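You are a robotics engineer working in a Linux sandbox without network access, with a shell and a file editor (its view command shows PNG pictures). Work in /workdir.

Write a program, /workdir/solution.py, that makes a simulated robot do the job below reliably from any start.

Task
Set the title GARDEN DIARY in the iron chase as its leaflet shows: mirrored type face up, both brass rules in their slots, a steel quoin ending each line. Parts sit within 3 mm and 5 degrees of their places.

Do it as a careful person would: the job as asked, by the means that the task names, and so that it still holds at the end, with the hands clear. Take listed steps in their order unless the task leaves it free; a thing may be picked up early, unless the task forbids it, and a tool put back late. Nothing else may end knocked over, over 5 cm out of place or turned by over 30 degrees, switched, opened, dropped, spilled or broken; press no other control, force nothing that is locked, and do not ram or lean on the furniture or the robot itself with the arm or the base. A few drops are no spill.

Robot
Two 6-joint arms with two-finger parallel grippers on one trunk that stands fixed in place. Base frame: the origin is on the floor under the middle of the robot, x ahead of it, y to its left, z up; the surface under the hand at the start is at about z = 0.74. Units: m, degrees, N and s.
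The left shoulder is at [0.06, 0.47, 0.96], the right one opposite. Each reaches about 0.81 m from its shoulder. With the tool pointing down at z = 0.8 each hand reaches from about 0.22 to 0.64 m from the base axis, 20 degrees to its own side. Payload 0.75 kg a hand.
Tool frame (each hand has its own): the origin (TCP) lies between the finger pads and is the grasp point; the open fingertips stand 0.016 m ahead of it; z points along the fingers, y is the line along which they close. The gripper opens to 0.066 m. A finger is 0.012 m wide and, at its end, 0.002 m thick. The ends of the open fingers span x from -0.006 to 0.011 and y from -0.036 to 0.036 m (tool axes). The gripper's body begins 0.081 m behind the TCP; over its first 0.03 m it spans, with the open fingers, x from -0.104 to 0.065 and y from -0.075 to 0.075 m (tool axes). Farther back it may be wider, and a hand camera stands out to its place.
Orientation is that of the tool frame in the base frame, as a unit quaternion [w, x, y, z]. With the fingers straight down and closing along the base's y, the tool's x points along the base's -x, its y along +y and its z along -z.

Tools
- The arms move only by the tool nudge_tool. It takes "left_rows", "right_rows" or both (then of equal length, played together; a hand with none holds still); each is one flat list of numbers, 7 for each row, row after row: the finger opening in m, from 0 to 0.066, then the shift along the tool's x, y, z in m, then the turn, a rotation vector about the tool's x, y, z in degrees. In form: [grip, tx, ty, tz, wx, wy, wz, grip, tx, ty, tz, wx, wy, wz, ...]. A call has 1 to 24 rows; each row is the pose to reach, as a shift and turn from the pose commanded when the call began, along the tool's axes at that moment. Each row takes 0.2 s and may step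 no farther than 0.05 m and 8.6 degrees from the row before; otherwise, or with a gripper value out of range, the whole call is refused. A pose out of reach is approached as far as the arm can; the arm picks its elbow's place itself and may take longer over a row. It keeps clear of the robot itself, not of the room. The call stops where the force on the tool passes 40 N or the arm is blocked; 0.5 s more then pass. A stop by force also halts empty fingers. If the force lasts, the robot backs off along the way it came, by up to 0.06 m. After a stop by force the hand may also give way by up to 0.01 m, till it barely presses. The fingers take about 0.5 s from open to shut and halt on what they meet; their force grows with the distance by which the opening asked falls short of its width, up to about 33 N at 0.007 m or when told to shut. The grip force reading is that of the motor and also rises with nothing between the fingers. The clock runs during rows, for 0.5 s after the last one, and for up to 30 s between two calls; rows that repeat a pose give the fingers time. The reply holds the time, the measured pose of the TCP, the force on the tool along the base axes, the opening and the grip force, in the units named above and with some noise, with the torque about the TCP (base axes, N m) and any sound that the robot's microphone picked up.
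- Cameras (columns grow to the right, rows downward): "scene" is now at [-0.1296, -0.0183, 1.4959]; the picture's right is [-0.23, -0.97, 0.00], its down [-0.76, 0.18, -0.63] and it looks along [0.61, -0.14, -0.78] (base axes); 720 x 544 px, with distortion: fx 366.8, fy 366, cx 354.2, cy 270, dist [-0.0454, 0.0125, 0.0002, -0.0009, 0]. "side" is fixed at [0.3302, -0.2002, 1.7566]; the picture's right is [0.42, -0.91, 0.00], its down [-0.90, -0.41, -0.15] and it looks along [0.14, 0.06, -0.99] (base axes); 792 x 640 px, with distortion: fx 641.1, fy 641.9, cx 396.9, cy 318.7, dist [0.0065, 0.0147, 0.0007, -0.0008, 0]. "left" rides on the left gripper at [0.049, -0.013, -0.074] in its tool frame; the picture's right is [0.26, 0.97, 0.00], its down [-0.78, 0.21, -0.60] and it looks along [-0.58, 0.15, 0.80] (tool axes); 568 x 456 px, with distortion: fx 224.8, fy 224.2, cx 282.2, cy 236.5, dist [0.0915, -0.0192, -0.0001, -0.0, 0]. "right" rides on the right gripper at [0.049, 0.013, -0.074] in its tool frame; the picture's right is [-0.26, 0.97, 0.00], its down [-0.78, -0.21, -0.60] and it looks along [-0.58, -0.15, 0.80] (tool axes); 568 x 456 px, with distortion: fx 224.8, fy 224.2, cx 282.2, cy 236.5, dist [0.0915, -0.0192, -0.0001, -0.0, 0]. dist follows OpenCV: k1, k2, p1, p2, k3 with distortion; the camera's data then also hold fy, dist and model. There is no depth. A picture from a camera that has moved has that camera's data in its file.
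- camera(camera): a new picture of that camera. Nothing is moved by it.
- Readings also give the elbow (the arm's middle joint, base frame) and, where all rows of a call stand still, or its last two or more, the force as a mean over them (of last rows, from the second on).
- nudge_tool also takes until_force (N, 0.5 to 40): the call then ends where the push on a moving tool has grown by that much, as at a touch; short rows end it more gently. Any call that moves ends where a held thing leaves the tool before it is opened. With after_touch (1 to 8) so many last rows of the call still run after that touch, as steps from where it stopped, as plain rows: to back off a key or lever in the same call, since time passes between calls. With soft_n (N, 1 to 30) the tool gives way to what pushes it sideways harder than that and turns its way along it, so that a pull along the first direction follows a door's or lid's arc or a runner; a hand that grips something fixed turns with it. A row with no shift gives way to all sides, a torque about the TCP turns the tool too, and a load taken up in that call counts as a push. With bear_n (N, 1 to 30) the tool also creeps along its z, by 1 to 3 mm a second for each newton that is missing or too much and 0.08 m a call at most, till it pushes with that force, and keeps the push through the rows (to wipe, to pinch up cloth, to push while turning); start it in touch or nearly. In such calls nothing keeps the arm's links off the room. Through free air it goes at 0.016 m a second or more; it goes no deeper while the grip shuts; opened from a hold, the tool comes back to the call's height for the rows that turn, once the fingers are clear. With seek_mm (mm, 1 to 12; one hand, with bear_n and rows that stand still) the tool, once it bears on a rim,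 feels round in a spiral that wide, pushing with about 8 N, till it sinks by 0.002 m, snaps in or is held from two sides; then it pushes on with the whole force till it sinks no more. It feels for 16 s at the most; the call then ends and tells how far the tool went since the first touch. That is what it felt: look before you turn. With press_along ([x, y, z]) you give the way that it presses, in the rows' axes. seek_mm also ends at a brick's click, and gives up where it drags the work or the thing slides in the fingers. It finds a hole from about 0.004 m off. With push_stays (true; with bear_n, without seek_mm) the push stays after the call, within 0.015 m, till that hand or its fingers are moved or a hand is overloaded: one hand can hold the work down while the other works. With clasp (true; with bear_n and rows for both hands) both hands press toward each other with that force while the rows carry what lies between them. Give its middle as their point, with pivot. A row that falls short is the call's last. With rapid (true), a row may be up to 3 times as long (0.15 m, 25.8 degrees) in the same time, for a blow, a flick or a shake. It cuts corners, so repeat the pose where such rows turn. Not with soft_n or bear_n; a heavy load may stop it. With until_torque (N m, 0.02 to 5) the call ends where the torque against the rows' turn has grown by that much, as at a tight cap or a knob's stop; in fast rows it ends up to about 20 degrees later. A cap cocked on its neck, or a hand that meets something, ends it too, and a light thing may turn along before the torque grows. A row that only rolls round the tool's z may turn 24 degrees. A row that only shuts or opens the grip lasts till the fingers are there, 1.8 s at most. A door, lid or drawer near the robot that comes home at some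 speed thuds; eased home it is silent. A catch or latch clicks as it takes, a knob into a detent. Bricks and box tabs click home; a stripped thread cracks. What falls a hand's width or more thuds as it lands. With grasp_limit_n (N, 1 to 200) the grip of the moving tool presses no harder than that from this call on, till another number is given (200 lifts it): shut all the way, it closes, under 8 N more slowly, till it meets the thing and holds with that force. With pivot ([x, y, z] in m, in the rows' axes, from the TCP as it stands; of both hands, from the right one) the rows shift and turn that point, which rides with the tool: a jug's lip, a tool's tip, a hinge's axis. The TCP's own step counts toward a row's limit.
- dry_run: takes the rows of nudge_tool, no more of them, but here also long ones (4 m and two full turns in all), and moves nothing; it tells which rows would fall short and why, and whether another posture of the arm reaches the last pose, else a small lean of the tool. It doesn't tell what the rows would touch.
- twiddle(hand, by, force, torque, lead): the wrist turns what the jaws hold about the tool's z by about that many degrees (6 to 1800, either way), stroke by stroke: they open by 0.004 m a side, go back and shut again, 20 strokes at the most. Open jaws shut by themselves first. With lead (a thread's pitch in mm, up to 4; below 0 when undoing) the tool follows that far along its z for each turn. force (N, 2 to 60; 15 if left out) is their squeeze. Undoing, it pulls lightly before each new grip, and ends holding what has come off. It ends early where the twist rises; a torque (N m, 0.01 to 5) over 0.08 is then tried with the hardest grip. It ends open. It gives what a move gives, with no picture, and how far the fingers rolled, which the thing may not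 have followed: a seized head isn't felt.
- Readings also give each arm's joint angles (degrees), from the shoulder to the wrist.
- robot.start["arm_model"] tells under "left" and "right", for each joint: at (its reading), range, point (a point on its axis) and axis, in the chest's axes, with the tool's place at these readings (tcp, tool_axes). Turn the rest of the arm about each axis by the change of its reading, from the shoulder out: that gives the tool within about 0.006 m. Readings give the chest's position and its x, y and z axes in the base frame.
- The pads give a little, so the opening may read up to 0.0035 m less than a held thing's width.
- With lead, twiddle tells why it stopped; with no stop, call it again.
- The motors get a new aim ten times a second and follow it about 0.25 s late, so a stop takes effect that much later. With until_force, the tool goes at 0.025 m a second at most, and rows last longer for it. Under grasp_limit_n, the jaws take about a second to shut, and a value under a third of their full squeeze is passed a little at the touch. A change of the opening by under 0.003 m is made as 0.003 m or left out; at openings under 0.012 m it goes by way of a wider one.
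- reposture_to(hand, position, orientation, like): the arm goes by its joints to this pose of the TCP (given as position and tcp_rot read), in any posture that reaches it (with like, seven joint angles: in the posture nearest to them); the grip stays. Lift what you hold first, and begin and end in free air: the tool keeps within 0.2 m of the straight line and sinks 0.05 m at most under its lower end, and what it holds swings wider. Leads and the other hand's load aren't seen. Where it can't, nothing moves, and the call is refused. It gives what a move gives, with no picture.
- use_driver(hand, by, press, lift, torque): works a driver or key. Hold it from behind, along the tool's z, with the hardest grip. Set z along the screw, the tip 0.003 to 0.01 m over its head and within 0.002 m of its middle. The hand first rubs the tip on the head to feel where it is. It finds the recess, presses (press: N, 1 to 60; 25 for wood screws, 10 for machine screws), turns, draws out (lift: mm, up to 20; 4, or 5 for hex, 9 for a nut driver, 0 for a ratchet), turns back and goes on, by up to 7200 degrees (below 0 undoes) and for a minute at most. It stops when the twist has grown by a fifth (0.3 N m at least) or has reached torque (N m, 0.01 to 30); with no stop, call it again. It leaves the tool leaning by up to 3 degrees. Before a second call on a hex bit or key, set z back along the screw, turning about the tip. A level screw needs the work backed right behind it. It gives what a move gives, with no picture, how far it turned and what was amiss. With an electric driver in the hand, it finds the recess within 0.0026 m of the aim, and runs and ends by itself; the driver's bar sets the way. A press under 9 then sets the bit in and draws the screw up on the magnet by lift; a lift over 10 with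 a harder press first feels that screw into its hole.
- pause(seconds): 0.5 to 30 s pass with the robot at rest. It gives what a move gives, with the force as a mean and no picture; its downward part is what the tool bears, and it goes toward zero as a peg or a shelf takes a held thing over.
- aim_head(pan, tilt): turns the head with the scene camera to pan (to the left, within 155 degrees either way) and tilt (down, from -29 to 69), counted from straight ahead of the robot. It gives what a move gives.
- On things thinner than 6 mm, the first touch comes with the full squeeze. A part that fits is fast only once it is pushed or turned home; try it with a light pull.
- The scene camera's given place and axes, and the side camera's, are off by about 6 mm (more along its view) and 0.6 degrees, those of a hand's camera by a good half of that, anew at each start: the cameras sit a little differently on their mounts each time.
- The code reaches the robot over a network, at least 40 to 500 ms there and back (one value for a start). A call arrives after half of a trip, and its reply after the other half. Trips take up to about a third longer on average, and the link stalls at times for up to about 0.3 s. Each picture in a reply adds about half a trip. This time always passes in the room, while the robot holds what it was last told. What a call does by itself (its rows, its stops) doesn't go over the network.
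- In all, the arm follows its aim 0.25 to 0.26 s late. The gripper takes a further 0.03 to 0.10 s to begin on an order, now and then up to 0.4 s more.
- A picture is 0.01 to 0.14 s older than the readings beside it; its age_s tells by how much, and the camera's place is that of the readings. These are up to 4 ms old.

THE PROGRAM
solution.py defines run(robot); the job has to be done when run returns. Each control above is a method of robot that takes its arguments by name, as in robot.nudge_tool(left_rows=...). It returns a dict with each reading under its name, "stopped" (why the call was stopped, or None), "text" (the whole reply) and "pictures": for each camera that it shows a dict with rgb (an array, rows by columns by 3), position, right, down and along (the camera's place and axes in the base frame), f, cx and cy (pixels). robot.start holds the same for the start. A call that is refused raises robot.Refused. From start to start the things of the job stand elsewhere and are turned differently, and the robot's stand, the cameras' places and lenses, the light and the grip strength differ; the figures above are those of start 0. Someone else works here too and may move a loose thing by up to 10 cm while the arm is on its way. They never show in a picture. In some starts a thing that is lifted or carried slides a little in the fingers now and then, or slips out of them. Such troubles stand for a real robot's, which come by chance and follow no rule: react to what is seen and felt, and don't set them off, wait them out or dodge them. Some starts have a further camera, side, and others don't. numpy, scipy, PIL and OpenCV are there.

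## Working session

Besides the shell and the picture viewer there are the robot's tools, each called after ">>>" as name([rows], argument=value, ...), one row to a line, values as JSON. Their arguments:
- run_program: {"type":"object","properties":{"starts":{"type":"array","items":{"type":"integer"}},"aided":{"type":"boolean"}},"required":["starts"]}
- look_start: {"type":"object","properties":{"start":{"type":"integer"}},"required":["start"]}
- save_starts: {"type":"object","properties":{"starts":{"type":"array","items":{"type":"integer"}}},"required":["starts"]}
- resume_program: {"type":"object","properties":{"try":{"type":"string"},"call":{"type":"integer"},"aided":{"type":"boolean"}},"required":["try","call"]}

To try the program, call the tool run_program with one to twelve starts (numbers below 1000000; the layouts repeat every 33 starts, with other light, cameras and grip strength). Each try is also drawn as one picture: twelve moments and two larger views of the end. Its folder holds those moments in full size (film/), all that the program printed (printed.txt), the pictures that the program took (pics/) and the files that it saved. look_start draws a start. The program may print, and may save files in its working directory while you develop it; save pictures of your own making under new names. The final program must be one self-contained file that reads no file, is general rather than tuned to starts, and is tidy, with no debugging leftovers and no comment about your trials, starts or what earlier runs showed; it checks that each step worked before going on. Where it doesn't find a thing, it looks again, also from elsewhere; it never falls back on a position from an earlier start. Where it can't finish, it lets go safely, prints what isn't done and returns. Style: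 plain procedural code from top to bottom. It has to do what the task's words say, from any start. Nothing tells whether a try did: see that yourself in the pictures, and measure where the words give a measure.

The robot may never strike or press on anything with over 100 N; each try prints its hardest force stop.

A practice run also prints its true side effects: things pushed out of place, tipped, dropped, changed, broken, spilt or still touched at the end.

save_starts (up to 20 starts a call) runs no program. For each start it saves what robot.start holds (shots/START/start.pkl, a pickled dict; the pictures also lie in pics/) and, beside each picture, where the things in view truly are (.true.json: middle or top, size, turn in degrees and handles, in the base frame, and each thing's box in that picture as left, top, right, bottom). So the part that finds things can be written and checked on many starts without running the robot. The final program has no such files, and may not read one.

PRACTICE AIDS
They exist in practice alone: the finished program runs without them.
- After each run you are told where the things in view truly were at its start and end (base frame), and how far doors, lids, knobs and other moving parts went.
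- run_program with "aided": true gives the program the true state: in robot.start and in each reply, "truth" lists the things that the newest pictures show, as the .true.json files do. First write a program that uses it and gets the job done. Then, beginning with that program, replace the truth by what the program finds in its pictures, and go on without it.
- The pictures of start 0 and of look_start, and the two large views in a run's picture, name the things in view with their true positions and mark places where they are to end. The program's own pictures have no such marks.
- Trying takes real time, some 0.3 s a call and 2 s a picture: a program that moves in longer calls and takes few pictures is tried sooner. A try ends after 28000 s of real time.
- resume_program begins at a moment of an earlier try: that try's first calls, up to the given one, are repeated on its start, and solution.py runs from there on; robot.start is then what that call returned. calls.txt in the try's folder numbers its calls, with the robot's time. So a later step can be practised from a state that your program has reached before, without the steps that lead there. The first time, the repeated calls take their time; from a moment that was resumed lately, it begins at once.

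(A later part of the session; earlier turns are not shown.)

```bash
cd /workdir && cat src/00_head.py src/40_arm.py
```

```text
"""Sets the title GARDEN DIARY in the iron chase: mirrored type, two brass rules and two steel quoins.

The head camera finds the chase and the trays. Each arm calibrates itself on the type that its own camera sees.
The right hand draws the chase into its reach and sets every part; what it cannot reach, a hand first brings to a
clear spot on the table. Lengths are in metres and angles in degrees, except joint angles and twists (radians).
"""
import functools
import itertools

import cv2
import numpy as np
from scipy.ndimage import binary_closing, binary_opening, gaussian_filter1d, label, maximum_filter, median_filter
from scipy.optimize import least_squares
from scipy.spatial.transform import Rotation

# The title as the leaflet shows it. Mirrored type runs from the right end of a line to the left.
LINES = (("G", "A", "R", "D", "E", "N", "quoin"), ("leaf", "D", "I", "A", "R", "Y", "leaf", "quoin"))

# The parts' bodies (along the line, across it, height) and the outlines of their reliefs in tenths of a millimetre.
WIDTHS = {"G": 0.0244, "A": 0.0275, "R": 0.0199, "D": 0.0229, "E": 0.0183, "N": 0.0261, "I": 0.0129, "Y": 0.0215,
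          "leaf": 0.0170, "quoin": 0.0220}
QUOINS = {"quoin": (0.022, 0.032, 0.021), "upended quoin": (0.021, 0.022, 0.032)}
RULES = {"rule": (0.150, 0.008, 0.023), "fallen rule": (0.150, 0.023, 0.008)}
TUMBLED = {f"{how} {kind}": size for kind, width in WIDTHS.items() if kind != "quoin" for how, size in (
    ("fallen", (0.0206, 0.032, width)), ("upended", (0.0206, width, 0.032)), ("overturned", (width, 0.032, 0.023)))}
SIZE = {**{kind: (width, 0.032, 0.0206) for kind, width in WIDTHS.items()}, **QUOINS, **RULES, **TUMBLED}
LETTERS = tuple("GARDENIY")
EITHER_WAY = ("N", "I", "leaf", *QUOINS, *RULES, *TUMBLED)   # these look the same after a half turn
RELIEF = 0.0024
GLYPHS = {
    "G": "-84 121 -59 131 -25 139 24 137 65 121 94 89 110 42 113 -19 100 -75 77 -107 51 -127 13 -137 -40 -135 -91 "
         "-121 -92 -35 -111 -26 -110 -11 -15 -11 -15 -26 -41 -33 -40 -109 -19 -115 6 -114 28 -105 45 -83 59 -42 60 "
         "23 51 70 31 104 -5 115 -42 109 -66 93 -69 61 -85 58",
    "A": "-26 138 26 138 109 -113 126 -122 126 -137 54 -137 57 -122 84 -115 63 -48 -25 -48 -47 -115 -23 -122 -20 "
         "-137 -127 -137 -127 -123 -109 -115 / 17 87 57 -23 -18 -23",
    "R": "-15 137 87 137 89 121 69 111 69 -113 87 -122 88 -137 8 -137 11 -121 30 -115 29 -21 10 -25 -34 -137 -89 "
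         "-137 -86 -121 -69 -114 -29 -19 -52 8 -60 47 -58 88 -45 118 / 30 113 29 1 -5 5 -19 28 -20 86 -8 109",
    "D": "-17 137 101 137 103 122 78 110 78 -113 101 -121 103 -136 -23 -137 -58 -123 -84 -97 -101 -43 -103 32 -91 "
         "82 -75 106 -52 126 / 29 113 29 -113 -13 -113 -34 -99 -47 -69 -51 -18 -50 34 -44 65 -33 89 -11 108",
    "E": "-70 138 80 138 79 121 59 112 59 -113 79 -122 81 -138 -78 -137 -81 -60 -69 -61 -58 -112 15 -113 16 -10 "
         "-27 -10 -34 -39 -46 -41 -46 44 -34 44 -28 16 16 15 15 112 -50 111 -58 67 -70 67",
    "N": "-117 137 -37 136 -39 120 -68 112 -67 -34 43 136 121 137 118 120 92 111 91 -115 117 -123 117 -138 38 -137 "
         "42 -123 70 -115 69 75 -68 -135 -90 -139 -89 111 -117 121",
    "I": "-53 135 50 137 49 119 27 112 27 -116 49 -122 49 -137 -52 -137 -50 -122 -25 -114 -25 111 -50 120",
    "Y": "-97 139 -32 138 -35 122 -55 112 -16 5 23 112 1 121 0 139 93 140 96 122 77 113 21 -27 21 -112 48 -121 52 "
         "-137 -55 -138 -52 -121 -25 -113 -24 -27 -77 111 -97 123",
    "leaf": "0 133 47 70 67 -1 47 -74 0 -135 -46 -72 -64 0 -45 71",
}

# The chase: distances from its middle, and heights over the table.
OUTER, INNER = (0.0960, 0.0799), (0.0820, 0.0668)
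CHANNEL, SLOT, SLOT_END = (0.01105, 0.0438), (0.0581, 0.0668), 0.0757
BED, STRIP, FRAME = 0.006, 0.0157, 0.016
TABLE, TABLE_EDGE = 0.74, 0.23
SLAB = (0.198, 0.772, 0.829)   # what the arms stand on, with a margin: its front, underside and top
TRAY, TRAY_FLOOR, TRAY_RIM = (0.290, 0.228), 0.004, 0.011

# Rough colours, as (top, side) for the solids. The sides of steel mirror the ground.
TABLE_COLOUR, TRAY_COLOUR, SHADE = (195, 150, 90), (105, 68, 45), (115, 85, 48)
BOXWOOD, INK, GREEN = ((200, 160, 95), (125, 92, 46)), ((70, 66, 62), (40, 35, 30)), ((70, 120, 55), (35, 60, 28))
STEEL, BRASS = ((190, 186, 180), None), ((175, 125, 32), (78, 42, 8))
IRON, FURNITURE = ((75, 72, 68), (26, 25, 23)), ((130, 82, 52), (50, 28, 14))
BED_COLOURS = ((185, 178, 160), (40, 40, 40))

# A finger in the tool's frame, y counted outward from the opening: five points round the outline of its end
# (inner face, tip, back), and points that enclose the rest of it.
FINGER_END = np.array([[-10.0, 2.3, -10.0], [-1.05, -0.1, 15.6], [8.9, -0.1, 15.6], [8.9, 2.0, 15.6], [14.1, 12.8, -10.0]]) / 1000
FINGER_ROOT = np.array([[-34, 7, -75], [22, 6, -48], [22, 30, -48], [22, 30, -75], [22, 6, -75]]) / 1000
KNUCKLE = np.array([[x, y, z] for x in (-5, 29) for y in (5, 30) for z in (-42, -62)]) / 1000
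CAMERA_BROW = np.array([[66, y, -61] for y in range(-36, 37, 12)]) / 1000   # the camera's foremost edge
HAND_BODY = np.array([[x, y, z] for x in (-104, -60, -20, 20, 65) for y in (-75, -35, 0, 35, 75) for z in (-81, -111)]) / 1000
PINCH = np.array([0.004, 0.0, 0.0156])   # the middle between the fingertips' edges
OPEN = 0.066

HANDS = ("right", "left")
PARK = {"right": (0.28, -0.48, 1.01), "left": (0.30, 0.45, 1.0)}    # out of the head camera's way
ASIDE = {"right": (0.36, -0.38, 0.88), "left": (0.34, 0.30, 0.92)}   # out of the other hand's way
CARRY = TABLE + 0.068   # height of the fingertips between two places
HOVER = 0.035           # how far over a grasp the hand takes its last look
GRIP_HEIGHT = 0.0132    # fingertips over the foot of a held part
DOWN = np.diag([-1.0, 1.0, -1.0, 1.0])   # fingers straight down, the camera on the robot's side

ARMS = {}    # for each hand: its model, its calibration and its present state
WORLD = {}   # the robot, and what is known of the table
# ---------------------------------------------------------------- the arms

JOINTS = [0, 1, 3, 4, 5, 6]   # the six real ones among the seven readings


def camera_pose(picture):
    return pose(squared_up(np.array([picture["right"], picture["down"], picture["along"]]).T), picture["position"])


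def set_up_arm(start, hand):
    model = start["arm_model"][hand]
    chest = pose(squared_up(np.array(start["chest axes"]).T), start["chest position"])
    axes = np.array(model["axis"])[JOINTS] @ chest[:3, :3].T
    zero = np.radians(model["at"])[JOINTS]
    home = chest @ pose(squared_up(np.array(model["tool_axes"]).T), model["tcp"])
    mount = inverse(home) @ camera_pose(start["pictures"][hand])
    ARMS[hand] = dict(points=apply(chest, np.array(model["point"])[JOINTS]), zero=zero, home=home,
                      axes=axes / np.linalg.norm(axes, axis=1, keepdims=True), given_mount=mount,
                      mount=mount, offsets=np.zeros(6), sense=np.sign(axes[0, 2]), q=zero, aim=home,
                      opening=OPEN, gap=start[hand + "_finger_gap"], load=None)


def forward(arm, q):
    """The tool's pose at the joint angles q, and its Jacobian."""
    T, axes, points = np.eye(4), [], []
    for axis, point, angle in zip(arm["axes"], arm["points"], q - arm["zero"]):
        axes.append(T[:3, :3] @ axis)
        points.append(apply(T, point))
        rotation = turn(axis * angle)
        T = T @ pose(rotation, point - rotation @ point)
    T = T @ arm["home"]
    return T, np.vstack([np.cross(axes, T[:3, 3] - np.array(points)).T, np.array(axes).T])


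def backward(arm, T, q):
    """The joint angles near q that bring the tool to T, or as near as they can."""
    for _ in range(25):
        here, jacobian = forward(arm, q)
        miss = np.r_[T[:3, 3] - here[:3, 3], Rotation.from_matrix(T[:3, :3] @ here[:3, :3].T).as_rotvec()]
        if np.abs(miss).max() < 1e-6:
            break
        step = np.linalg.solve(jacobian.T @ jacobian + 1e-6 * np.eye(6), jacobian.T @ miss)
        q = q + step * min(1, 0.4 / np.abs(step).max())
        q[2] = max(q[2], 0.3)
    return q


def tool_pose(hand):
    """Where the tool truly is."""
    arm = ARMS[hand]
    return forward(arm, arm["q"] + arm["offsets"])[0]


def from_shoulder(hand, point):
    """Distance and bearing of a point from a shoulder, seen from above."""
    x, y = np.asarray(point)[:2] - ARMS[hand]["points"][0, :2]
    return np.hypot(x, y), np.degrees(np.arctan2(y, x))


def posture(hand, T):
    """The joint readings at which the tool is truly at T, with the elbow up."""
    arm = ARMS[hand]
    bearing = from_shoulder(hand, T[:3, 3])[1]
    usual = [arm["sense"] * bearing, 35, 70, 0, 75, arm["sense"] * (bearing - yaw_of(T @ DOWN))]
    q = backward(arm, T, np.radians(usual)) - arm["offsets"]
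    q[5] = wrap(q[5], 2 * np.pi)
    return q


def clear_of_room(T):
    """Whether a hand at this pose keeps off the wall and off the robot's slab."""
    fingers = [finger_points(piece, side, 0.05) for piece in (FINGER_END, FINGER_ROOT, KNUCKLE) for side in (-1, 1)]
    x, y, z = apply(T, np.vstack([*fingers, CAMERA_BROW, HAND_BODY])).T
    return y.min() > WORLD["wall"] + 0.025 and not np.any((x < SLAB[0]) & (SLAB[1] < z) & (z < SLAB[2]))


def reachable(hand, T, spare=0.0):
    """Whether the arm takes this pose freely and well inside its joints' ranges; spare is a further margin in degrees."""
    arm = ARMS[hand]
    if from_shoulder(hand, T[:3, 3] - 0.2 * T[:3, 2])[0] > 0.62 or not clear_of_room(T):
        return False
    q = posture(hand, T)
    met = np.linalg.norm(forward(arm, q + arm["offsets"])[0][:3, 3] - T[:3, 3]) < 1e-3
    _, shoulder, elbow, twisted, bent, rolled = np.degrees(q)
    return bool(met and shoulder < 67 - spare and 34 + 2 * spare < elbow < 150 and abs(twisted) < 100
                and 15 < bent < 122 and abs(rolled) < 171 - 2 * spare)


def passable(hand, poses):
    """Whether the arm takes these poses one after the other without having to unwind its wrist."""
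    return all(reachable(hand, T, -2) for T in poses) and np.ptp([posture(hand, T)[5] for T in poses]) < np.pi


def lag_limits(hand, q):
    """How far the joints rest from their aims: after turning forward, and after turning back."""
    reach = from_shoulder(hand, forward(ARMS[hand], q)[0][:3, 3])[0]
    return np.radians([[-0.18, 0.35, -0.3, -0.2, -0.25, -0.25], [0.18, 0.4 + 3.3 * reach, 0.45, 0.2, 0.25, 0.3]])


def take_readings(reply):
    for hand, arm in ARMS.items():
        w, x, y, z = reply[hand + "_tcp_rot"]
        read = pose(Rotation.from_quat([x, y, z, w]).as_matrix(), reply[hand + "_position"])
        arm["q"] = backward(arm, read, np.radians(reply[hand + "_joint angles"])[JOINTS])
        arm["gap"] = reply[hand + "_finger_gap"]


def send(hand, aims):
    """Plays the motors' aims as rows. Returns whether all of them ran."""
    arm = ARMS[hand]
    steps, last = [], arm["aim"]
    for aim in aims:
        step = twist(inverse(last) @ aim)
        count = int(max(np.linalg.norm(step[:3]) / 0.048, np.linalg.norm(step[3:]) / np.radians(8.2))) + 1
        steps += [last @ untwist(step * (i + 1) / count) for i in range(count)]
        last = aim
    for first in range(0, len(steps), 20):
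        chunk = steps[first:first + 20]
        rows = [[arm["opening"], *twist(inverse(arm["aim"]) @ aim) * np.repeat([1, 180 / np.pi], 3)] for aim in chunk]
        reply = WORLD["robot"].nudge_tool(**{hand + "_rows": np.ravel(rows).tolist()})
        take_readings(reply)
        arm["aim"] = chunk[-1]
        if reply["stopped"] or "short by" in reply["text"]:
            arm["aim"] = forward(arm, arm["q"])[0]
            return False
    return True


def line_to(hand, begin, target, stride):
    """Postures along a straight line from the posture begin to a true pose, the wrist's joints turning evenly."""
    arm = ARMS[hand]
    begin, end = begin + arm["offsets"], posture(hand, target) + arm["offsets"]
    stages = [forward(arm, q)[0] for q in np.linspace(begin, end, 5)]
    swing = sum(np.linalg.norm(twist(inverse(a) @ b)[3:]) for a, b in zip(stages, stages[1:]))
    origin, goal = stages[0][:3, 3], target[:3, 3]
    count = int(max(np.linalg.norm(goal - origin) / stride, np.degrees(swing) / 7.6)) + 1
    return [backward(arm, pose(forward(arm, q)[0][:3, :3], position), q) - arm["offsets"]
            for q, position in zip(np.linspace(begin, end, count + 1), np.linspace(origin, goal, count + 1))][1:]


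def move(hand, *targets, opening=None, stride=0.035, dwell=0):
    """Takes the tool through the true poses given, leading each joint by its friction. Returns whether it ran on."""
    arm = ARMS[hand]
    if opening is not None:
        arm["opening"] = float(np.clip(opening, 0, OPEN))
    path = [arm["q"]]
    for target in targets:
        path += line_to(hand, path[-1], target, stride)
    led = np.ptp(path, axis=0) > np.radians(0.1)
    lag, aims = arm["q"] - backward(arm, arm["aim"], arm["q"]), []
    for before, q in zip(path, path[1:]):
        lag = np.clip(lag - 25 * (q - before) * led, *lag_limits(hand, q))
        aims.append(forward(arm, q - lag)[0])
    aims = aims or [arm["aim"]]
    return send(hand, aims + aims[-1:] * dwell)


def off_by(hand, T):
    """How far the tool is from a pose, a degree counted as 1.2 mm."""
    miss = twist(inverse(T) @ tool_pose(hand))
    return max(np.linalg.norm(miss[:3]), 0.07 * np.linalg.norm(miss[3:]))


def learn_aim(hand, T):
    """After a move through free air to T: what it missed by tells where the motors truly aim."""
    arm = ARMS[hand]
    miss = arm["q"] - posture(hand, T)
    arm["aim"] = forward(arm, backward(arm, arm["aim"], arm["q"]) + miss - 0.4 * np.clip(miss, -0.01, 0.01))[0]


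def settle(hand, T, tolerance):
    """Brings the tool to rest at T, each time from above, so that friction acts alike. Returns whether it is there."""
    for _ in range(4):
        if not move(hand, *(shift(z=z) @ T for z in (0.02, 0.02, 0.015, 0.01, 0.006, 0.003, 0))) or off_by(hand, T) > 0.007:
            return False
        learn_aim(hand, T)
        if off_by(hand, T) < tolerance:
            break
    return off_by(hand, T) < 2 * tolerance


def lifted(T):
    """A pose raised, if need be, to the height at which the fingers pass over everything on the table."""
    return shift(z=max(0, CARRY + 0.0004 * (180 - lean_of(T)) - apply(T, PINCH)[2])) @ T


def travel(hand, T, opening=None):
    """Goes up, over and down to a pose in free air, once the other hand is aside. Returns whether it got there."""
    if WORLD["working"] not in (hand, None):
        park(WORLD["working"], ASIDE)
    WORLD["working"] = hand
    for _ in range(3):
        up, over = lifted(tool_pose(hand)), lifted(T)
        if not move(hand, up, up, over, over, T, opening=opening, dwell=1):
            return False
        learn_aim(hand, T)
        if off_by(hand, T) < 0.012:
            return True
    return False


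def park(hand, place=PARK):
    travel(hand, shift(*place[hand]) @ DOWN)
    WORLD["working"] = None


# ---------------------------------------------------------------- the cameras

def look(camera):
    """A new picture, with the camera's best known pose T and the pixels that show the room."""
    view = dict(WORLD["robot"].camera(camera=camera)["pictures"][camera], camera=camera)
    view["image"] = view["rgb"].astype(np.float32)
    if camera in ARMS:
        arm = ARMS[camera]
        arm["q"] = view["q"] = backward(arm, camera_pose(view) @ inverse(arm["given_mount"]), arm["q"])
        view["gap"] = arm["gap"]
        return aligned(view)
    return dict(view, T=camera_pose(view), open=np.ones(view["rgb"].shape[:2], np.uint8))


def aligned(view):
    """A hand's picture under the arm's present calibration."""
    arm = ARMS[view["camera"]]
    return dict(view, T=forward(arm, view["q"] + arm["offsets"])[0] @ arm["mount"],
                open=past_fingers(view, arm["mount"], view["gap"], 2))


def measure_mount(views):
    """Finds the camera's place on its hand from the outline of the fingers. Returns whether that outline was met."""
    arm, view = ARMS[views[0]["camera"]], views[0]
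    light = np.log(cv2.GaussianBlur(np.max([v["image"].max(2) for v in views], 0), (0, 0), 0.7) + 40)
    points, ahead, inside = [], [], []
    for side in (-1, 1):
        corners = finger_points(FINGER_END, side, view["gap"])
        for a, b, shares in ((0, 1, np.linspace(0.05, 0.92, 10)), (1, 2, np.linspace(0.25, 0.75, 6)), (4, 3, np.linspace(0.3, 0.92, 10))):
            points += [corners[a] + share * (corners[b] - corners[a]) for share in shares]
            ahead += [corners[a] + (share + 0.01) * (corners[b] - corners[a]) for share in shares]
            inside += [corners.mean(0)] * len(shares)

    def pixels(error, points):
        return project(view, apply(inverse(arm["given_mount"] @ untwist(error)), points))

    def outward(error):
        at = pixels(error, points)
        normals = (pixels(error, ahead) - at) @ [[0, 1], [-1, 0]]
        return at, normals * (np.sign(((at - pixels(error, inside)) * normals).sum(1)) / np.linalg.norm(normals, axis=1))[:, None]

    def contrast(error):
        at, normals = outward(error)
        return np.diff(sample(light, at[:, None] + np.array([-4, 4])[:, None] * normals[:, None])).sum()

    error = max((np.r_[offset, 0, 0, 0] for offset in itertools.product(np.arange(-0.016, 0.017, 0.002), repeat=3)), key=contrast)
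    leeway = np.array([0.003, 0.003, 0.005, 0.005, 0.005, 0.005])
    for reach in (12, 8, 5, 3):
        at, normals = outward(error)
        steps = np.arange(-reach, reach + 0.1, 0.25)
        slope = gaussian_filter1d(sample(light, at[:, None] + steps[None, :, None] * normals[:, None]), 2, axis=1, order=1)
        found = at + steps[slope.argmax(1), None] * normals
        error = least_squares(lambda e: np.r_[((pixels(e, points) - found) * normals).sum(1), e / leeway], error,
                              x_scale=leeway, loss="cauchy", f_scale=max(1, reach / 4)).x
    met = np.mean(np.abs(((pixels(error, points) - found) * normals).sum(1)) < 1) > 0.75
    if met:
        arm["mount"] = arm["given_mount"] @ untwist(error)
    return met


def calibrate(hand, sightings):
    """Fits the joints' zero errors so that each upright landmark stands at one place in all pictures.

    A sighting is (view, fit, name of the landmark, height of its foot). Returns the typical miss in metres."""
    arm = ARMS[hand]
    names = sorted({name for _, _, name, _ in sightings})
    first = {name: view["T"] @ fit["T"] for view, fit, name, _ in sightings}
    floor = np.diag(np.square([0.0004] * 3 + [0.004] * 3))
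    weights = [np.linalg.cholesky(np.linalg.inv(4 * np.linalg.inv(fit["information"] + np.eye(6)) + floor)).T
               for _, fit, _, _ in sightings]

    def misses(x):
        mount = arm["mount"] @ untwist(x[6:12])
        cameras = {id(view): view for view, _, _, _ in sightings}
        cameras = {key: forward(arm, view["q"] + x[:6])[0] @ mount for key, view in cameras.items()}
        places = dict(zip(names, x[12:].reshape(-1, 3)))
        return [twist(inverse(cameras[id(view)] @ fit["T"]) @ flat(*places[name][:2], z, np.degrees(places[name][2])))
                for view, fit, name, z in sightings]

    leeway = np.r_[np.radians([2.5] * 6), 0.0004, 0.0004, 0.0006, 0.004, 0.004, 0.004]
    x = np.r_[arm["offsets"], np.zeros(6), np.ravel([[*first[name][:2, 3], np.radians(yaw_of(first[name]))] for name in names])]
    for loss in ("soft_l1", "cauchy"):
        x = least_squares(lambda x: np.r_[np.ravel([w @ m for w, m in zip(weights, misses(x))]), x[:12] / leeway], x,
                          loss=loss, f_scale=2.0, x_scale="jac", max_nfev=30).x
    typical = np.median(np.linalg.norm(np.array(misses(x))[:, :2], axis=1))
    arm["offsets"], arm["mount"] = x[:6], arm["mount"] @ untwist(x[6:12])
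    return typical
```

```bash
cd /workdir && cat src/90_run.py; cat build.sh; cat dev/replay.py; cat dev/embed.py; cat tmp/ride_body.py
```

```text
# ---------------------------------------------------------------- the job

def next_grasp(kind):
    """A grasp of a part of this kind or, where none has room round it, of a part that stands in the way."""
    parts = known(kind)
    grasp = easiest_grasp(parts)
    if grasp is not None or not parts:
        return grasp
    near = [other for other in WORLD["loose"] if other["kind"] != kind and apart(other["T"], parts[0]["T"]) < 0.15]
    for other in sorted(near, key=lambda other: apart(other["T"], parts[0]["T"])):
        grasp = easiest_grasp(parts, [other]) and easiest_grasp([other])
        if grasp is not None:
            return grasp
    return None


def fetch(kind):
    """Brings a part of this kind into the right hand, in the plain grip. Returns that grip."""
    baffled = 0
    for _ in range(30):
        search(kind, 1, WORLD["chase"][:3, 3])
        grasp = next_grasp(kind)
        if grasp is None and (baffled > 3 or not known(kind)):
            raise Trouble(f"no {kind} was found within reach")
        if grasp is None:
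            doubtful, baffled = known(kind)[0], baffled + 1
            if doubtful["kind"] == "fallen rule":
                make_room(doubtful)
            forget(doubtful)
            search(kind, unset(kind), doubtful["T"][:3, 3], 0.25)
            continue
        hand, taken = grasp["hand"], grasp["part"]["kind"]
        hold = pick(grasp)
        if hold is not None and taken == "fallen rule":
            (hand, hold), taken = hand_over(hand, hold), "rule"
        elif hold is not None and grasp["plain"] and family(taken) == kind:
            if taken == kind and (kind != "quoin" or ridged(hold)):
                return hold
            roll_over(taken, hold)
            hold = None
        if hold is not None:
            put_down(hand, taken, hold)
        look_for_missing(family(taken), hand)
    raise Trouble(f"no {kind} could be taken")


def take_out(index):
    """Takes a badly set part out of the chase. Returns the grip on it, or None if it has to be fetched anew.

    A rule is put down on the table, because the camera can't measure it between the fingers."""
    kind, hold = places()[index][0], grip_again(index)
    del WORLD["set"][index]
    if hold is not None and kind != "rule":
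        return hold
    if hold is not None:
        put_down("right", kind, hold)
    look_for_missing(kind, "right")
    return None


def set_part(index, hold=None):
    """Sets one part, which may be in the hand already, and checks it; if it is not seated it is taken out and set anew."""
    kind = places()[index][0]
    for attempt in range(5):
        hold = fetch(kind) if hold is None else hold
        if insert(index, hold):
            WORLD["set"][index] = places(spread=kind == "quoin")[index][1]
            if check_seat(index) or attempt >= 3:
                return
            hold = take_out(index)
        elif laden("right"):
            put_down("right", kind, hold)
            hold = None
            find_chase()
            draw_chase_near()
        else:
            hold = None
            look_for_missing(kind, "right")
    raise Trouble(f"the {kind} did not go in")


def mend(index):
    """Slides and presses a set type to its place; what can't be mended so is taken out and set anew."""
    kind, place = places()[index]
    hold = grip_again(index) if kind in GLYPHS else None
    if hold is not None:
        move("right", WORLD["chase"] @ place @ shift(-0.0015, 0, -0.001) @ hold, stride=0.001, dwell=1)
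        let_go(kind)
        WORLD["set"][index] = place
    elif not check_seat(index):
        set_part(index, take_out(index))


def go_over_work():
    """Looks at all set parts once more and mends those that are off. Returns those that are still not seen seated.

    Setting has pushed the lines up to their starts, so their last types may have to be slid back."""
    off = [index for index, (kind, place) in enumerate(places())
           if not check_seat(index) or (kind in GLYPHS and WORLD["set"][index][0, 3] - place[0, 3] > 0.002)]
    for index in reversed(off):
        mend(index)
    return [index for index in off if not check_seat(index)]


def prepare():
    """Finds the things, calibrates the arms and brings the chase into reach."""
    for hand in HANDS:
        park(hand)
    look_over_table()
    surveys = {hand: survey(hand) for hand in ("left", "right")}
    match_arms(surveys["left"])
    find_chase()
    for hand, views in surveys.items():
        views = [aligned(view) for view in views]
        measure_tray(hand, views)
        for view in views:
            note_parts_in(view)
    draw_chase_near()


def clear_hands():
    """Puts down what a hand still holds, on a free spot or else right under it, and takes both hands away."""
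    for hand, arm in ARMS.items():
        if laden(hand) and arm["load"]:
            kind, hold = arm["load"]
            try:
                put_down(hand, kind, hold)
            except Trouble:
                move(hand, upright(tool_pose(hand) @ inverse(hold)) @ hold, stride=0.008)
        if arm["opening"] == 0:
            move(hand, opening=arm["gap"] + 0.01)
    for hand in HANDS:
        park(hand)


def run(robot):
    WORLD.update(robot=robot, working=None, trays={}, loose=[], missed=[], set={})
    for hand in HANDS:
        set_up_arm(robot.start, hand)
    try:
        prepare()
        for index in range(len(places())):
            set_part(index)
        undone = go_over_work()
    except (Trouble, robot.Refused) as trouble:
        print(f"Stopped before the last check: {trouble}")
        undone = [index for index in range(len(places())) if index not in WORLD["set"]]
    clear_hands()
    if undone:
        print("Not set, or not seen seated:", ", ".join(f"{places()[index][0]} (part {index + 1})" for index in undone))
    else:
        print("All parts are set.")
#!/bin/bash
# build.sh            -> final program ; build.sh dev [experiment.py] -> with logging
cd /workdir
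python - "$@" <<'P'
import glob,sys
s='\n\n'.join(open(f).read() for f in sorted(glob.glob('src/*.py')))
if len(sys.argv)>1:
    s+=open('dev/tail.py').read()
    if len(sys.argv)>2: s+='\n'+open(sys.argv[2]).read()
    s+='\nrun = _wrap(run)\n'
open('solution.py','w').write(s);compile(s,'s','exec')
P
# replay.py : rebuilds calibration offline from a run's pics/ (needs shots/START/start.pkl). use: exec(open(...).read()); boot('077',472)
import sys;sys.path.insert(0,'/workdir/dev');from load import *;load(globals(),'99');import json
def pic(d,name,gap=OPEN):
    cam=name.split('_')[1];j=json.load(open(d+name+'.json'));v=dict(j,camera=cam,rgb=cv2.imread(d+name+'.png')[...,::-1].copy(),name=name);v['image']=v['rgb'].astype(np.float32)
    if cam in ARMS:
        a=ARMS[cam];T=camera_pose(v)@inverse(a['given_mount']);off=a['offsets'];a['offsets']=np.zeros(6);v['q']=posture(cam,T);a['offsets']=off;v['gap']=gap;return aligned(v)
    return dict(v,T=camera_pose(v),open=np.ones(v['rgb'].shape[:2],np.uint8))
def boot(run,s):
    d='/workdir/runs/%s_start%d/pics/'%(run,s);cache='/workdir/tmp/boot_%s_%d.pkl'%(run,s)
    names=sorted((os.path.basename(f)[:-5] for f in glob.glob(d+'*.json') if 'true' not in f),key=lambda n:int(n.split('_')[0]));names=[n for n in names if not n.startswith('000')]
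    L=list(itertools.takewhile(lambda n:'right' not in n,names));R=names[len(L):len(L)+7];scene=[n for n in L if 'scene' in n][-1];L=[n for n in L if 'left' in n]
    if os.path.exists(cache):
        a,w=pickle.load(open(cache,'rb'));ARMS.update(a);WORLD.update(w);return d,names,dict(left=L,right=R)
    start=pickle.load(open('/workdir/shots/%d/start.pkl'%s,'rb'));WORLD.update(working=None,trays={},loose=[],missed=[],set={})
    for h in HANDS: set_up_arm(start,h)
    view=pic(d,scene);wood=np.median(overhead(view,np.arange(0.245,0.29,0.005),np.arange(-0.45,0.2,0.005),TABLE)[0],axis=(0,1))
    WORLD.update(chase=chase_in(view,wood),trays=dict(zip(HANDS,trays_in(view,wood))),wall=wall_in(view,wood))
    for h,ns in (('left',L),('right',R)):
        views=[pic(d,n) for n in ns];measure_mount(views)
        S=[(v,f,k,TABLE+TRAY_FLOOR) for v in map(aligned,views) for k,f in parts_in(v,LETTERS,rough=True) if within(WORLD['trays'][h],np.array(TRAY)/2,(v['T']@f['T'])[:3,3],0.02)]
        calibrate(h,S);measure_tray(h,[aligned(v) for v in views])
    pickle.dump((ARMS,WORLD),open(cache,'wb'));return d,names,dict(left=L,right=R)
# usage: embed.py RUN [index|end] -> prints python code that restores ARMS/WORLD state
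import sys,pickle,base64,zlib;sys.path.insert(0,'/workdir/dev');from logs import *
L=getlog(sys.argv[1]);w=sys.argv[2] if len(sys.argv)>2 else 'end'
if w=='end': st=L['end']
else: st=[e for e in L['log'] if 'arms' in e and e['n']<=int(w)][-1]
print("_ST=_pk.loads(__import__('zlib').decompress(__import__('base64').b64decode(%r)))"%base64.b64encode(zlib.compress(pickle.dumps(dict(arms=st['arms'],world=st['world'])))))
def run(robot):
    ARMS.update(_ST['arms']); WORLD.update(_ST['world']); WORLD.update(robot=robot)
    try:
        for du, pitch in _WRONG:
            hold = fetch('rule')
            print('ROUND', robot.n, du, pitch)
            set_part(_INDEX, shift(du / 1000) @ spin('y', pitch) @ hold)
            print('  set', robot.n, twist(inverse(places()[_INDEX][1]) @ WORLD['set'][_INDEX])[:3] * 1000)
            if (du, pitch) != _WRONG[-1]:
                take_out(_INDEX)
        for index in range(len(places())):
            if index not in WORLD['set']: set_part(index)
        print('undone', go_over_work())
    except Trouble as t: print('TROUBLE', t)
    clear_hands()
```

```bash
cd /workdir && cat src/70_chase.py; cat dev/tail.py; cat dev/logs.py; cat dev/rows.py; ls runs | tail -30; df -h . | tail -1
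```

```text
# ---------------------------------------------------------------- the chase

@functools.cache
def places(spread=True):
    """The parts in the leaflet's order, as (kind, pose in the chase). A line is spread evenly, or pushed up to its start."""
    parts = [("rule", shift(0, side * np.mean(SLOT), BED)) for side in (1, -1)]
    for line, y in zip(LINES, np.array([1, -1]) * np.mean(CHANNEL)):
        widths = np.array([WIDTHS[kind] for kind in line])
        gap = spread * (2 * INNER[0] - widths.sum()) / (len(line) + 1)
        parts += [(kind, shift(x, y, BED)) for kind, x in zip(line, INNER[0] - np.cumsum(widths + gap) + widths / 2)]
    return sorted(parts, key=lambda part: {"rule": 1, "quoin": 2}.get(part[0], 0))


def set_parts_model(but=None):
    return [box for index, T in WORLD["set"].items() if index != but for box in placed(part_model(places()[index][0]), T)]


def measure_chase(view, held=(), expected=False):
    """Measures the chase in a hand's picture, near where it was last seen. Returns whether it is there.

    Its long edges agree also after a shift along them, so a share of the edges across it has to agree too.
    Less has to agree where it is expected, because it has only just been seen or touched."""
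    last = WORLD["chase"]
    guess = flat(*last[:3, 3], yaw_of(last))
    fit = fit_model(view, inverse(view["T"]) @ guess, chase_model(), (0.006, 0.006, 0.002, 0.008, 0.008, 0.06), (10, 5, 2),
                    set_parts_model() + placed(held, inverse(guess)), spacing=0.003)
    ends = np.abs(fit["directions"][:, 1]) > 0.9
    least_share, least_count, least_ends = (0.33, 35, 0.15) if expected else (0.42, 55, 0.36)
    if fit["share"] < least_share or fit["count"] < least_count or (ends.sum() >= 10 and share_of(fit, ends) < least_ends):
        return False
    WORLD["chase"] = view["T"] @ fit["T"]
    return True


def find_chase(held=()):
    """Looks for the chase with the right hand's camera, from farther off each time; held is a model in the tool's frame."""
    for distance, aside in ((0.22, 0), (0.27, 40), (0.3, -40), (0.34, 80), (0.34, -80)):
        last = WORLD["chase"]
        T = viewpoint("right", last[:3, 3], from_shoulder("right", last[:3, 3])[1] + aside, 0, distance)
        if T is None or not travel("right", T):
            continue
        view = look("right")
        xs, ys = (np.arange(-0.26, 0.26, 0.005) + middle for middle in last[:2, 3])
        matches = scan(view, "chase", xs, ys, TABLE + FRAME, 0.25)[:5]
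        guesses = [flat(x, y, TABLE, yaw_of(last) + wrap(yaw - yaw_of(last), 180)) for _, _, x, y, yaw in matches]
        for guess in [last, *guesses, last @ shift(0.012), last @ shift(-0.012)]:
            WORLD["chase"] = guess
            if all(measure_chase(view, placed(held, tool_pose("right"))) for _ in range(2)):
                return
        WORLD["chase"] = last
    raise Trouble("the chase was not found")


def workable(chase, spare):
    """Whether the right hand reaches every place of the chase at this pose."""
    return all(reachable("right", chase @ places()[i][1] @ grip(places()[i][0]), spare) for i in (0, 6, 13, 14, 15, 16))


def working_place():
    """The nearest pose to which the chase slides freely and where it is well in the right hand's reach, or None."""
    chase = WORLD["chase"]
    things = footprints() + [(tray, np.array(TRAY) / 2) for tray in WORLD["trays"].values()]
    rim, choices = apply(chase, outline(OUTER, 0.012)), []
    for x in np.arange(0.33, 0.52, 0.01):
        for y in np.arange(-0.26, -0.04, 0.01):
            way = np.array([x, y, chase[2, 3]]) - chase[:3, 3]
            swept = np.vstack([rim + share * way for share in np.linspace(0.15, 1, 8)])
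            room = min(swept[:, 0].min() - TABLE_EDGE, *(clearance(swept, *thing) for thing in things))
            reach = from_shoulder("right", (x, y))[0]
            choices.append((np.linalg.norm(way) + 2 * max(reach - 0.47, 0) + 8 * max(0.012 - room, 0), *way))
    moved = (shift(*way) @ chase for _, *way in sorted(choices))
    return next((T for T in moved if workable(T, 3)), None)


def handles(way):
    """Reachable poses for pinching the chase's rim and drawing it that way, as (pose of the tool, opening)."""
    chase, ahead = WORLD["chase"], way / np.linalg.norm(way)
    rims = [(flat((INNER[0] + OUTER[0]) / 2, side * np.mean(CHANNEL), BED, 90), OUTER[0] - INNER[0]) for side in (-1, 1)]
    rims += [(flat(x, (CHANNEL[1] + OUTER[1]) / 2, BED), OUTER[1] - CHANNEL[1]) for x in np.arange(-0.06, 0.061, 0.015)]
    things = footprints() + [(chase @ T, np.array(SIZE[places()[index][0]]) / 2) for index, T in WORLD["set"].items()]
    choices = []
    for rim, width in [(chase @ spin("z", half) @ rim, width) for half in (0, 180) for rim, width in rims]:
        lever = rim[:3, 3] - chase[:3, 3]
        askew = abs(np.cross(lever, ahead)[2]) + max(0, -lever @ ahead) + 0.06 * abs(rim[:3, 0] @ ahead)
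        choices += [(askew + 0.003 * lean, *rim[:3, 3], yaw_of(rim), width + 0.016, lean) for lean in (0, 8, 16, 24, 32)]
    for _, x, y, z, along, opening, lean in sorted(choices):
        bearing = from_shoulder("right", (x, y))[1]
        for yaw in sorted(along + np.array([0, 180]), key=lambda yaw: abs(wrap(yaw - bearing))):
            T = flat(x, y, z, bearing) @ spin("y", -lean) @ spin("z", yaw - bearing) @ DOWN @ shift(*-PINCH)
            if all(reachable("right", U, 1) for U in (T, lifted(T), shift(*way) @ T)) and hand_room(T, opening, things) > 0.002:
                yield T, opening


def drag(T, way, opening):
    """Pinches the chase's rim at the pose T and slides the chase that way, the fingertips resting on its bed."""
    lead = np.array([0, 0, -0.006])
    if not move("right", shift(*lead) @ T, stride=0.005) or off_by("right", T) > 0.008:
        return
    move("right", opening=0)
    T = tool_pose("right")
    for share in [*np.linspace(0, 1, int(np.linalg.norm(way) / 0.025) + 2)[1:], 1]:
        wanted = shift(*share * way) @ T
        if ARMS["right"]["gap"] < 0.008 or not move("right", shift(*lead) @ wanted, stride=0.008, dwell=1):
            break
        lead = np.clip(lead + 0.8 * (wanted - tool_pose("right"))[:3, 3], (-0.04, -0.04, -0.01), (0.04, 0.04, -0.005))
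    here = tool_pose("right")
    WORLD["chase"] = shift(*(here - T)[:2, 3]) @ WORLD["chase"]
    move("right", here)
    move("right", opening=opening - 0.006)


def draw_chase_near():
    """Slides the chase, which has just been measured, over the table till the right hand reaches all of it."""
    for _ in range(7):
        goal = None if workable(WORLD["chase"], 2) else working_place()
        way = None if goal is None else goal[:3, 3] - WORLD["chase"][:3, 3]
        handle = None if goal is None else next(handles(way), None)
        if handle is None:
            break
        from_chase, opening = inverse(WORLD["chase"]) @ handle[0], handle[1]
        if travel("right", shift(z=0.035) @ handle[0], opening) and measure_chase(look("right"), expected=True):
            drag(WORLD["chase"] @ from_chase, way, opening)
        find_chase()
    if not workable(WORLD["chase"], 0):
        raise Trouble("the chase could not be drawn into reach")


# ---- dev logging (not part of the final program)
import pickle as _pk, time as _tm, traceback as _tb, builtins as _bi, copy as _cp
np.set_printoptions(precision=2, suppress=True, linewidth=200)
LOG = []
def _state():
    return dict(arms=_cp.deepcopy(ARMS), world=_cp.deepcopy({k: v for k, v in WORLD.items() if k != 'robot'}))
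class _Rec:
    def __init__(s, r): s.r = r; s.start = r.start; s.Refused = r.Refused; s.n = globals().get('_N0', 0)
    def __getattr__(s, k):
        def f(**kw):
            t = _tm.time(); rep = getattr(s.r, k)(**kw); s.n += 1
            LOG.append(dict(k='call', n=s.n, name=k, kw=kw, dt=_tm.time() - t, text=rep.get('text', '')[-1500:], r={a: b for a, b in rep.items() if a not in ('pictures', 'text')}))
            if rep.get('stopped'): print('STOPPED', s.n, rep['stopped'][:110])
            return rep
        return f
_look, _move = look, move
def look(camera):
    v = _look(camera)
    LOG.append(dict(k='view', n=WORLD['robot'].n, v={a: b for a, b in v.items() if a not in ('image', 'open', 'rgb')}, png=cv2.imencode('.png', v['rgb'])[1], **_state()))
    return v
def move(hand, *t, **kw):
    q0 = ARMS[hand]['q'].copy(); ok = _move(hand, *t, **kw); a = ARMS[hand]
    LOG.append(dict(k='move', n=WORLD['robot'].n, h=hand, q0=q0, q=a['q'].copy(), qa=backward(a, a['aim'], a['q']), goal=posture(hand, t[-1]) if t else q0, T=tool_pose(hand), targets=t, kw=kw, gap=a['gap'], ok=ok))
    return ok
def _slim(x):
    if isinstance(x, dict): return 'view' if 'rgb' in x else {k: _slim(v) for k, v in x.items()}
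    if isinstance(x, (list, tuple)): return [_slim(v) for v in x]
    return x
def _spy(name, state=False):
    fn = globals()[name]
    def f(*a, **kw):
        LOG.append(dict(k='in', name=name, n=WORLD['robot'].n, a=_slim(a), **(_state() if state else {})))
        r = fn(*a, **kw)
        LOG.append(dict(k='out', name=name, n=WORLD['robot'].n, a=_slim(a), r=_slim(r), chase=WORLD.get('chase'), cpu=_tm.process_time()))
        return r
    globals()[name] = f
for _n in 'slide_rule clear_chase stray_on_chase pick put_down insert fetch survey draw_chase_near search set_part go_over_work mend hand_over roll_over'.split():
    if _n in globals(): _spy(_n, True)
for _n in 'straighten feel_held measure_held measure_chase settle calibrate find_chase check_seat measure_seat grip_again ribbed_side ridged'.split():
    if _n in globals(): _spy(_n)
_fit = fit_model
def fit_model(view, guess, model, *a, **kw):
    r = _fit(view, guess, model, *a, **kw)
    LOG.append(dict(k='fit', n=WORLD['robot'].n, what='chase' if len(model) > 5 else model[-1]['relief'] or '%.0fx%.0f' % tuple(model[0]['half'][:2] * 2000), guess=guess, T=r['T'], share=r['share'], count=r['count']))
    return r
def _wrap(fn):
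    def run(robot):
        t0 = _tm.time(); c0 = _tm.process_time(); rec = _Rec(robot)
        try: fn(rec)
        except Exception: print(_tb.format_exc()[-900:])
        finally:
            print('calls', rec.n, 'pics', sum(e['k'] == 'view' for e in LOG), 'real', round(_tm.time() - t0), 'cpu', round(_tm.process_time() - c0))
            _pk.dump(dict(log=LOG, end=_state()), open('log.pkl', 'wb'))
    return run
import pickle,cv2,numpy as np,copy,json,glob
def getlog(run):
    p=glob.glob('/workdir/runs/%s*/log.pkl'%run)[0]
    return pickle.load(open(p,'rb'))
def restore(G,e):
    G['ARMS'].clear();G['ARMS'].update(copy.deepcopy(e['arms']));G['WORLD'].clear();G['WORLD'].update(copy.deepcopy(e['world']));G['WORLD'].setdefault('missed',[])
def view_of(G,e,re=True):
    rgb=cv2.imdecode(e['png'],1);v=dict(e['v'],rgb=rgb,image=rgb.astype(np.float32))
    if v['camera']=='scene' or v['camera']=='side': return dict(v,open=np.ones(rgb.shape[:2],np.uint8))
    return G['aligned'](v)
def truth(s):
    out={}
    for f in glob.glob('/workdir/shots/%d/pics/*.true.json'%(s%33)):
        for t in json.load(open(f))['things']: out[json.dumps(t.get('name'))+str(t.get('centre'))]=t
    return list(out.values())
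# rows.py RUNNO start:a:b ... : one row of pictures per stretch
import sys,cv2,numpy as np,glob,os
rows=[];w=200;c=8
for arg in sys.argv[2:]:
    s,a,b=map(int,arg.split(':'));ims=[]
    for f in sorted(glob.glob('/workdir/runs/%s_start%d/pics/*t.png'%(sys.argv[1],s)),key=lambda f:int(os.path.basename(f).split('_')[0])):
        if a<=int(os.path.basename(f).split('_')[0])<=b:
            im=cv2.resize(cv2.imread(f),(w,w*4//5),interpolation=cv2.INTER_AREA);cv2.putText(im,'%d %s'%(s,os.path.basename(f)[:5]),(3,14),0,.45,(0,255,0),2);ims.append(im)
    while len(ims)%c: ims.append(ims[0]*0)
    rows+=[np.hstack(ims[k:k+c]) for k in range(0,len(ims),c)]
cv2.imwrite('/workdir/tmp/a.png',np.vstack(rows))
077_start478
077_start479
077_start480
077_start481
077_start482
077_start483
079_start484
079_start485
079_start486
079_start487
079_start488
079_start489
079_start490
079_start491
079_start492
079_start493
079_start494
079_start495
080_start472
080_start496
080_start497
080_start498
080_start499
080_start500
080_start501
080_start502
080_start503
080_start504
080_start505
080_start506
/dev/vda        252G  5.2G   76G   7% /
```

```bash
cd /workdir && sed -n 355,445p runs/080_start505/calls.txt | cut -c1-140; cat runs/080_start505/printed.txt; ls runs/080_start505; cat tmp/end080.txt | cut -c1-40
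```

```text
355 804.8 s nudge_tool
356 809.8 s nudge_tool
357 812.4 s nudge_tool
358 812.6 s camera
359 814.2 s nudge_tool
360 816.4 s nudge_tool
361 818.6 s nudge_tool
362 820.8 s nudge_tool
363 822.0 s nudge_tool
364 826.9 s nudge_tool
365 831.7 s nudge_tool
366 832.8 s nudge_tool
367 833.1 s camera
368 834.6 s nudge_tool
369 837.1 s nudge_tool
370 839.8 s nudge_tool
371 842.0 s nudge_tool
372 844.2 s nudge_tool
373 846.4 s nudge_tool
374 848.8 s nudge_tool
375 849.1 s camera
376 850.5 s nudge_tool
377 853.1 s nudge_tool
378 856.0 s nudge_tool
379 858.2 s nudge_tool
380 863.0 s nudge_tool
381 867.9 s nudge_tool
382 872.6 s nudge_tool
383 874.0 s nudge_tool
384 876.4 s nudge_tool
385 876.7 s camera
386 878.3 s nudge_tool
387 881.0 s nudge_tool
388 883.6 s nudge_tool
389 885.8 s nudge_tool
390 890.7 s nudge_tool
391 895.5 s nudge_tool
392 900.2 s nudge_tool
393 901.5 s nudge_tool
394 904.0 s nudge_tool
395 904.3 s camera
396 905.9 s nudge_tool
397 908.6 s nudge_tool
398 911.3 s nudge_tool
399 913.5 s nudge_tool
400 918.3 s nudge_tool
401 923.5 s nudge_tool
402 925.9 s nudge_tool
403 926.2 s camera
404 927.6 s nudge_tool
405 930.4 s nudge_tool
406 933.2 s nudge_tool
407 935.4 s nudge_tool
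408 940.3 s nudge_tool
409 945.0 s nudge_tool
410 949.9 s nudge_tool
411 951.3 s nudge_tool
412 953.7 s nudge_tool
413 954.0 s camera
414 955.4 s nudge_tool
415 958.0 s nudge_tool
416 960.8 s nudge_tool
417 963.0 s nudge_tool
418 967.9 s nudge_tool
419 972.7 s nudge_tool
420 977.5 s nudge_tool
421 979.6 s nudge_tool
422 984.1 s nudge_tool
423 985.8 s nudge_tool
424 987.4 s nudge_tool
425 988.7 s nudge_tool
426 993.5 s nudge_tool
427 995.1 s nudge_tool
428 995.4 s camera
429 1001.0 s nudge_tool
430 1002.8 s nudge_tool
431 1003.0 s camera
432 1004.7 s nudge_tool
433 1006.9 s nudge_tool
434 1008.1 s nudge_tool
435 1011.8 s nudge_tool
436 1012.0 s camera
437 1013.5 s nudge_tool
438 1016.1 s nudge_tool
439 1019.0 s nudge_tool
440 1024.0 s nudge_tool
441 1028.8 s nudge_tool
442 1033.6 s nudge_tool
443 1038.1 s nudge_tool
444 1039.1 s nudge_tool
445 1040.7 s nudge_tool
All parts are set.
calls.txt
film
film.png
pics
printed.txt
solution.py
472 355 -114 -86 387 -182 385 -156 327 -
496 448 -202 1 517 -173 491 -173 440 -22
497 414 -157 -95 435 -229 437 -203 388 -
498 391 -116 -13 465 -105 440 -99 377 -1
499 432 -183 -4 504 -161 478 -159 422 -2
500 428 -186 -94 450 -258 452 -232 402 -
501 410 -140 -96 429 -212 432 -186 384 -
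502 352 -109 -101 366 -183 371 -157 327 
503 397 -155 -178 328 -184 354 -183 404 
504 437 -170 -99 454 -243 458 -218 412 -
505 367 -113 -84 401 -179 398 -154 339 -
506 387 -102 -170 323 -141 348 -136 391 
```

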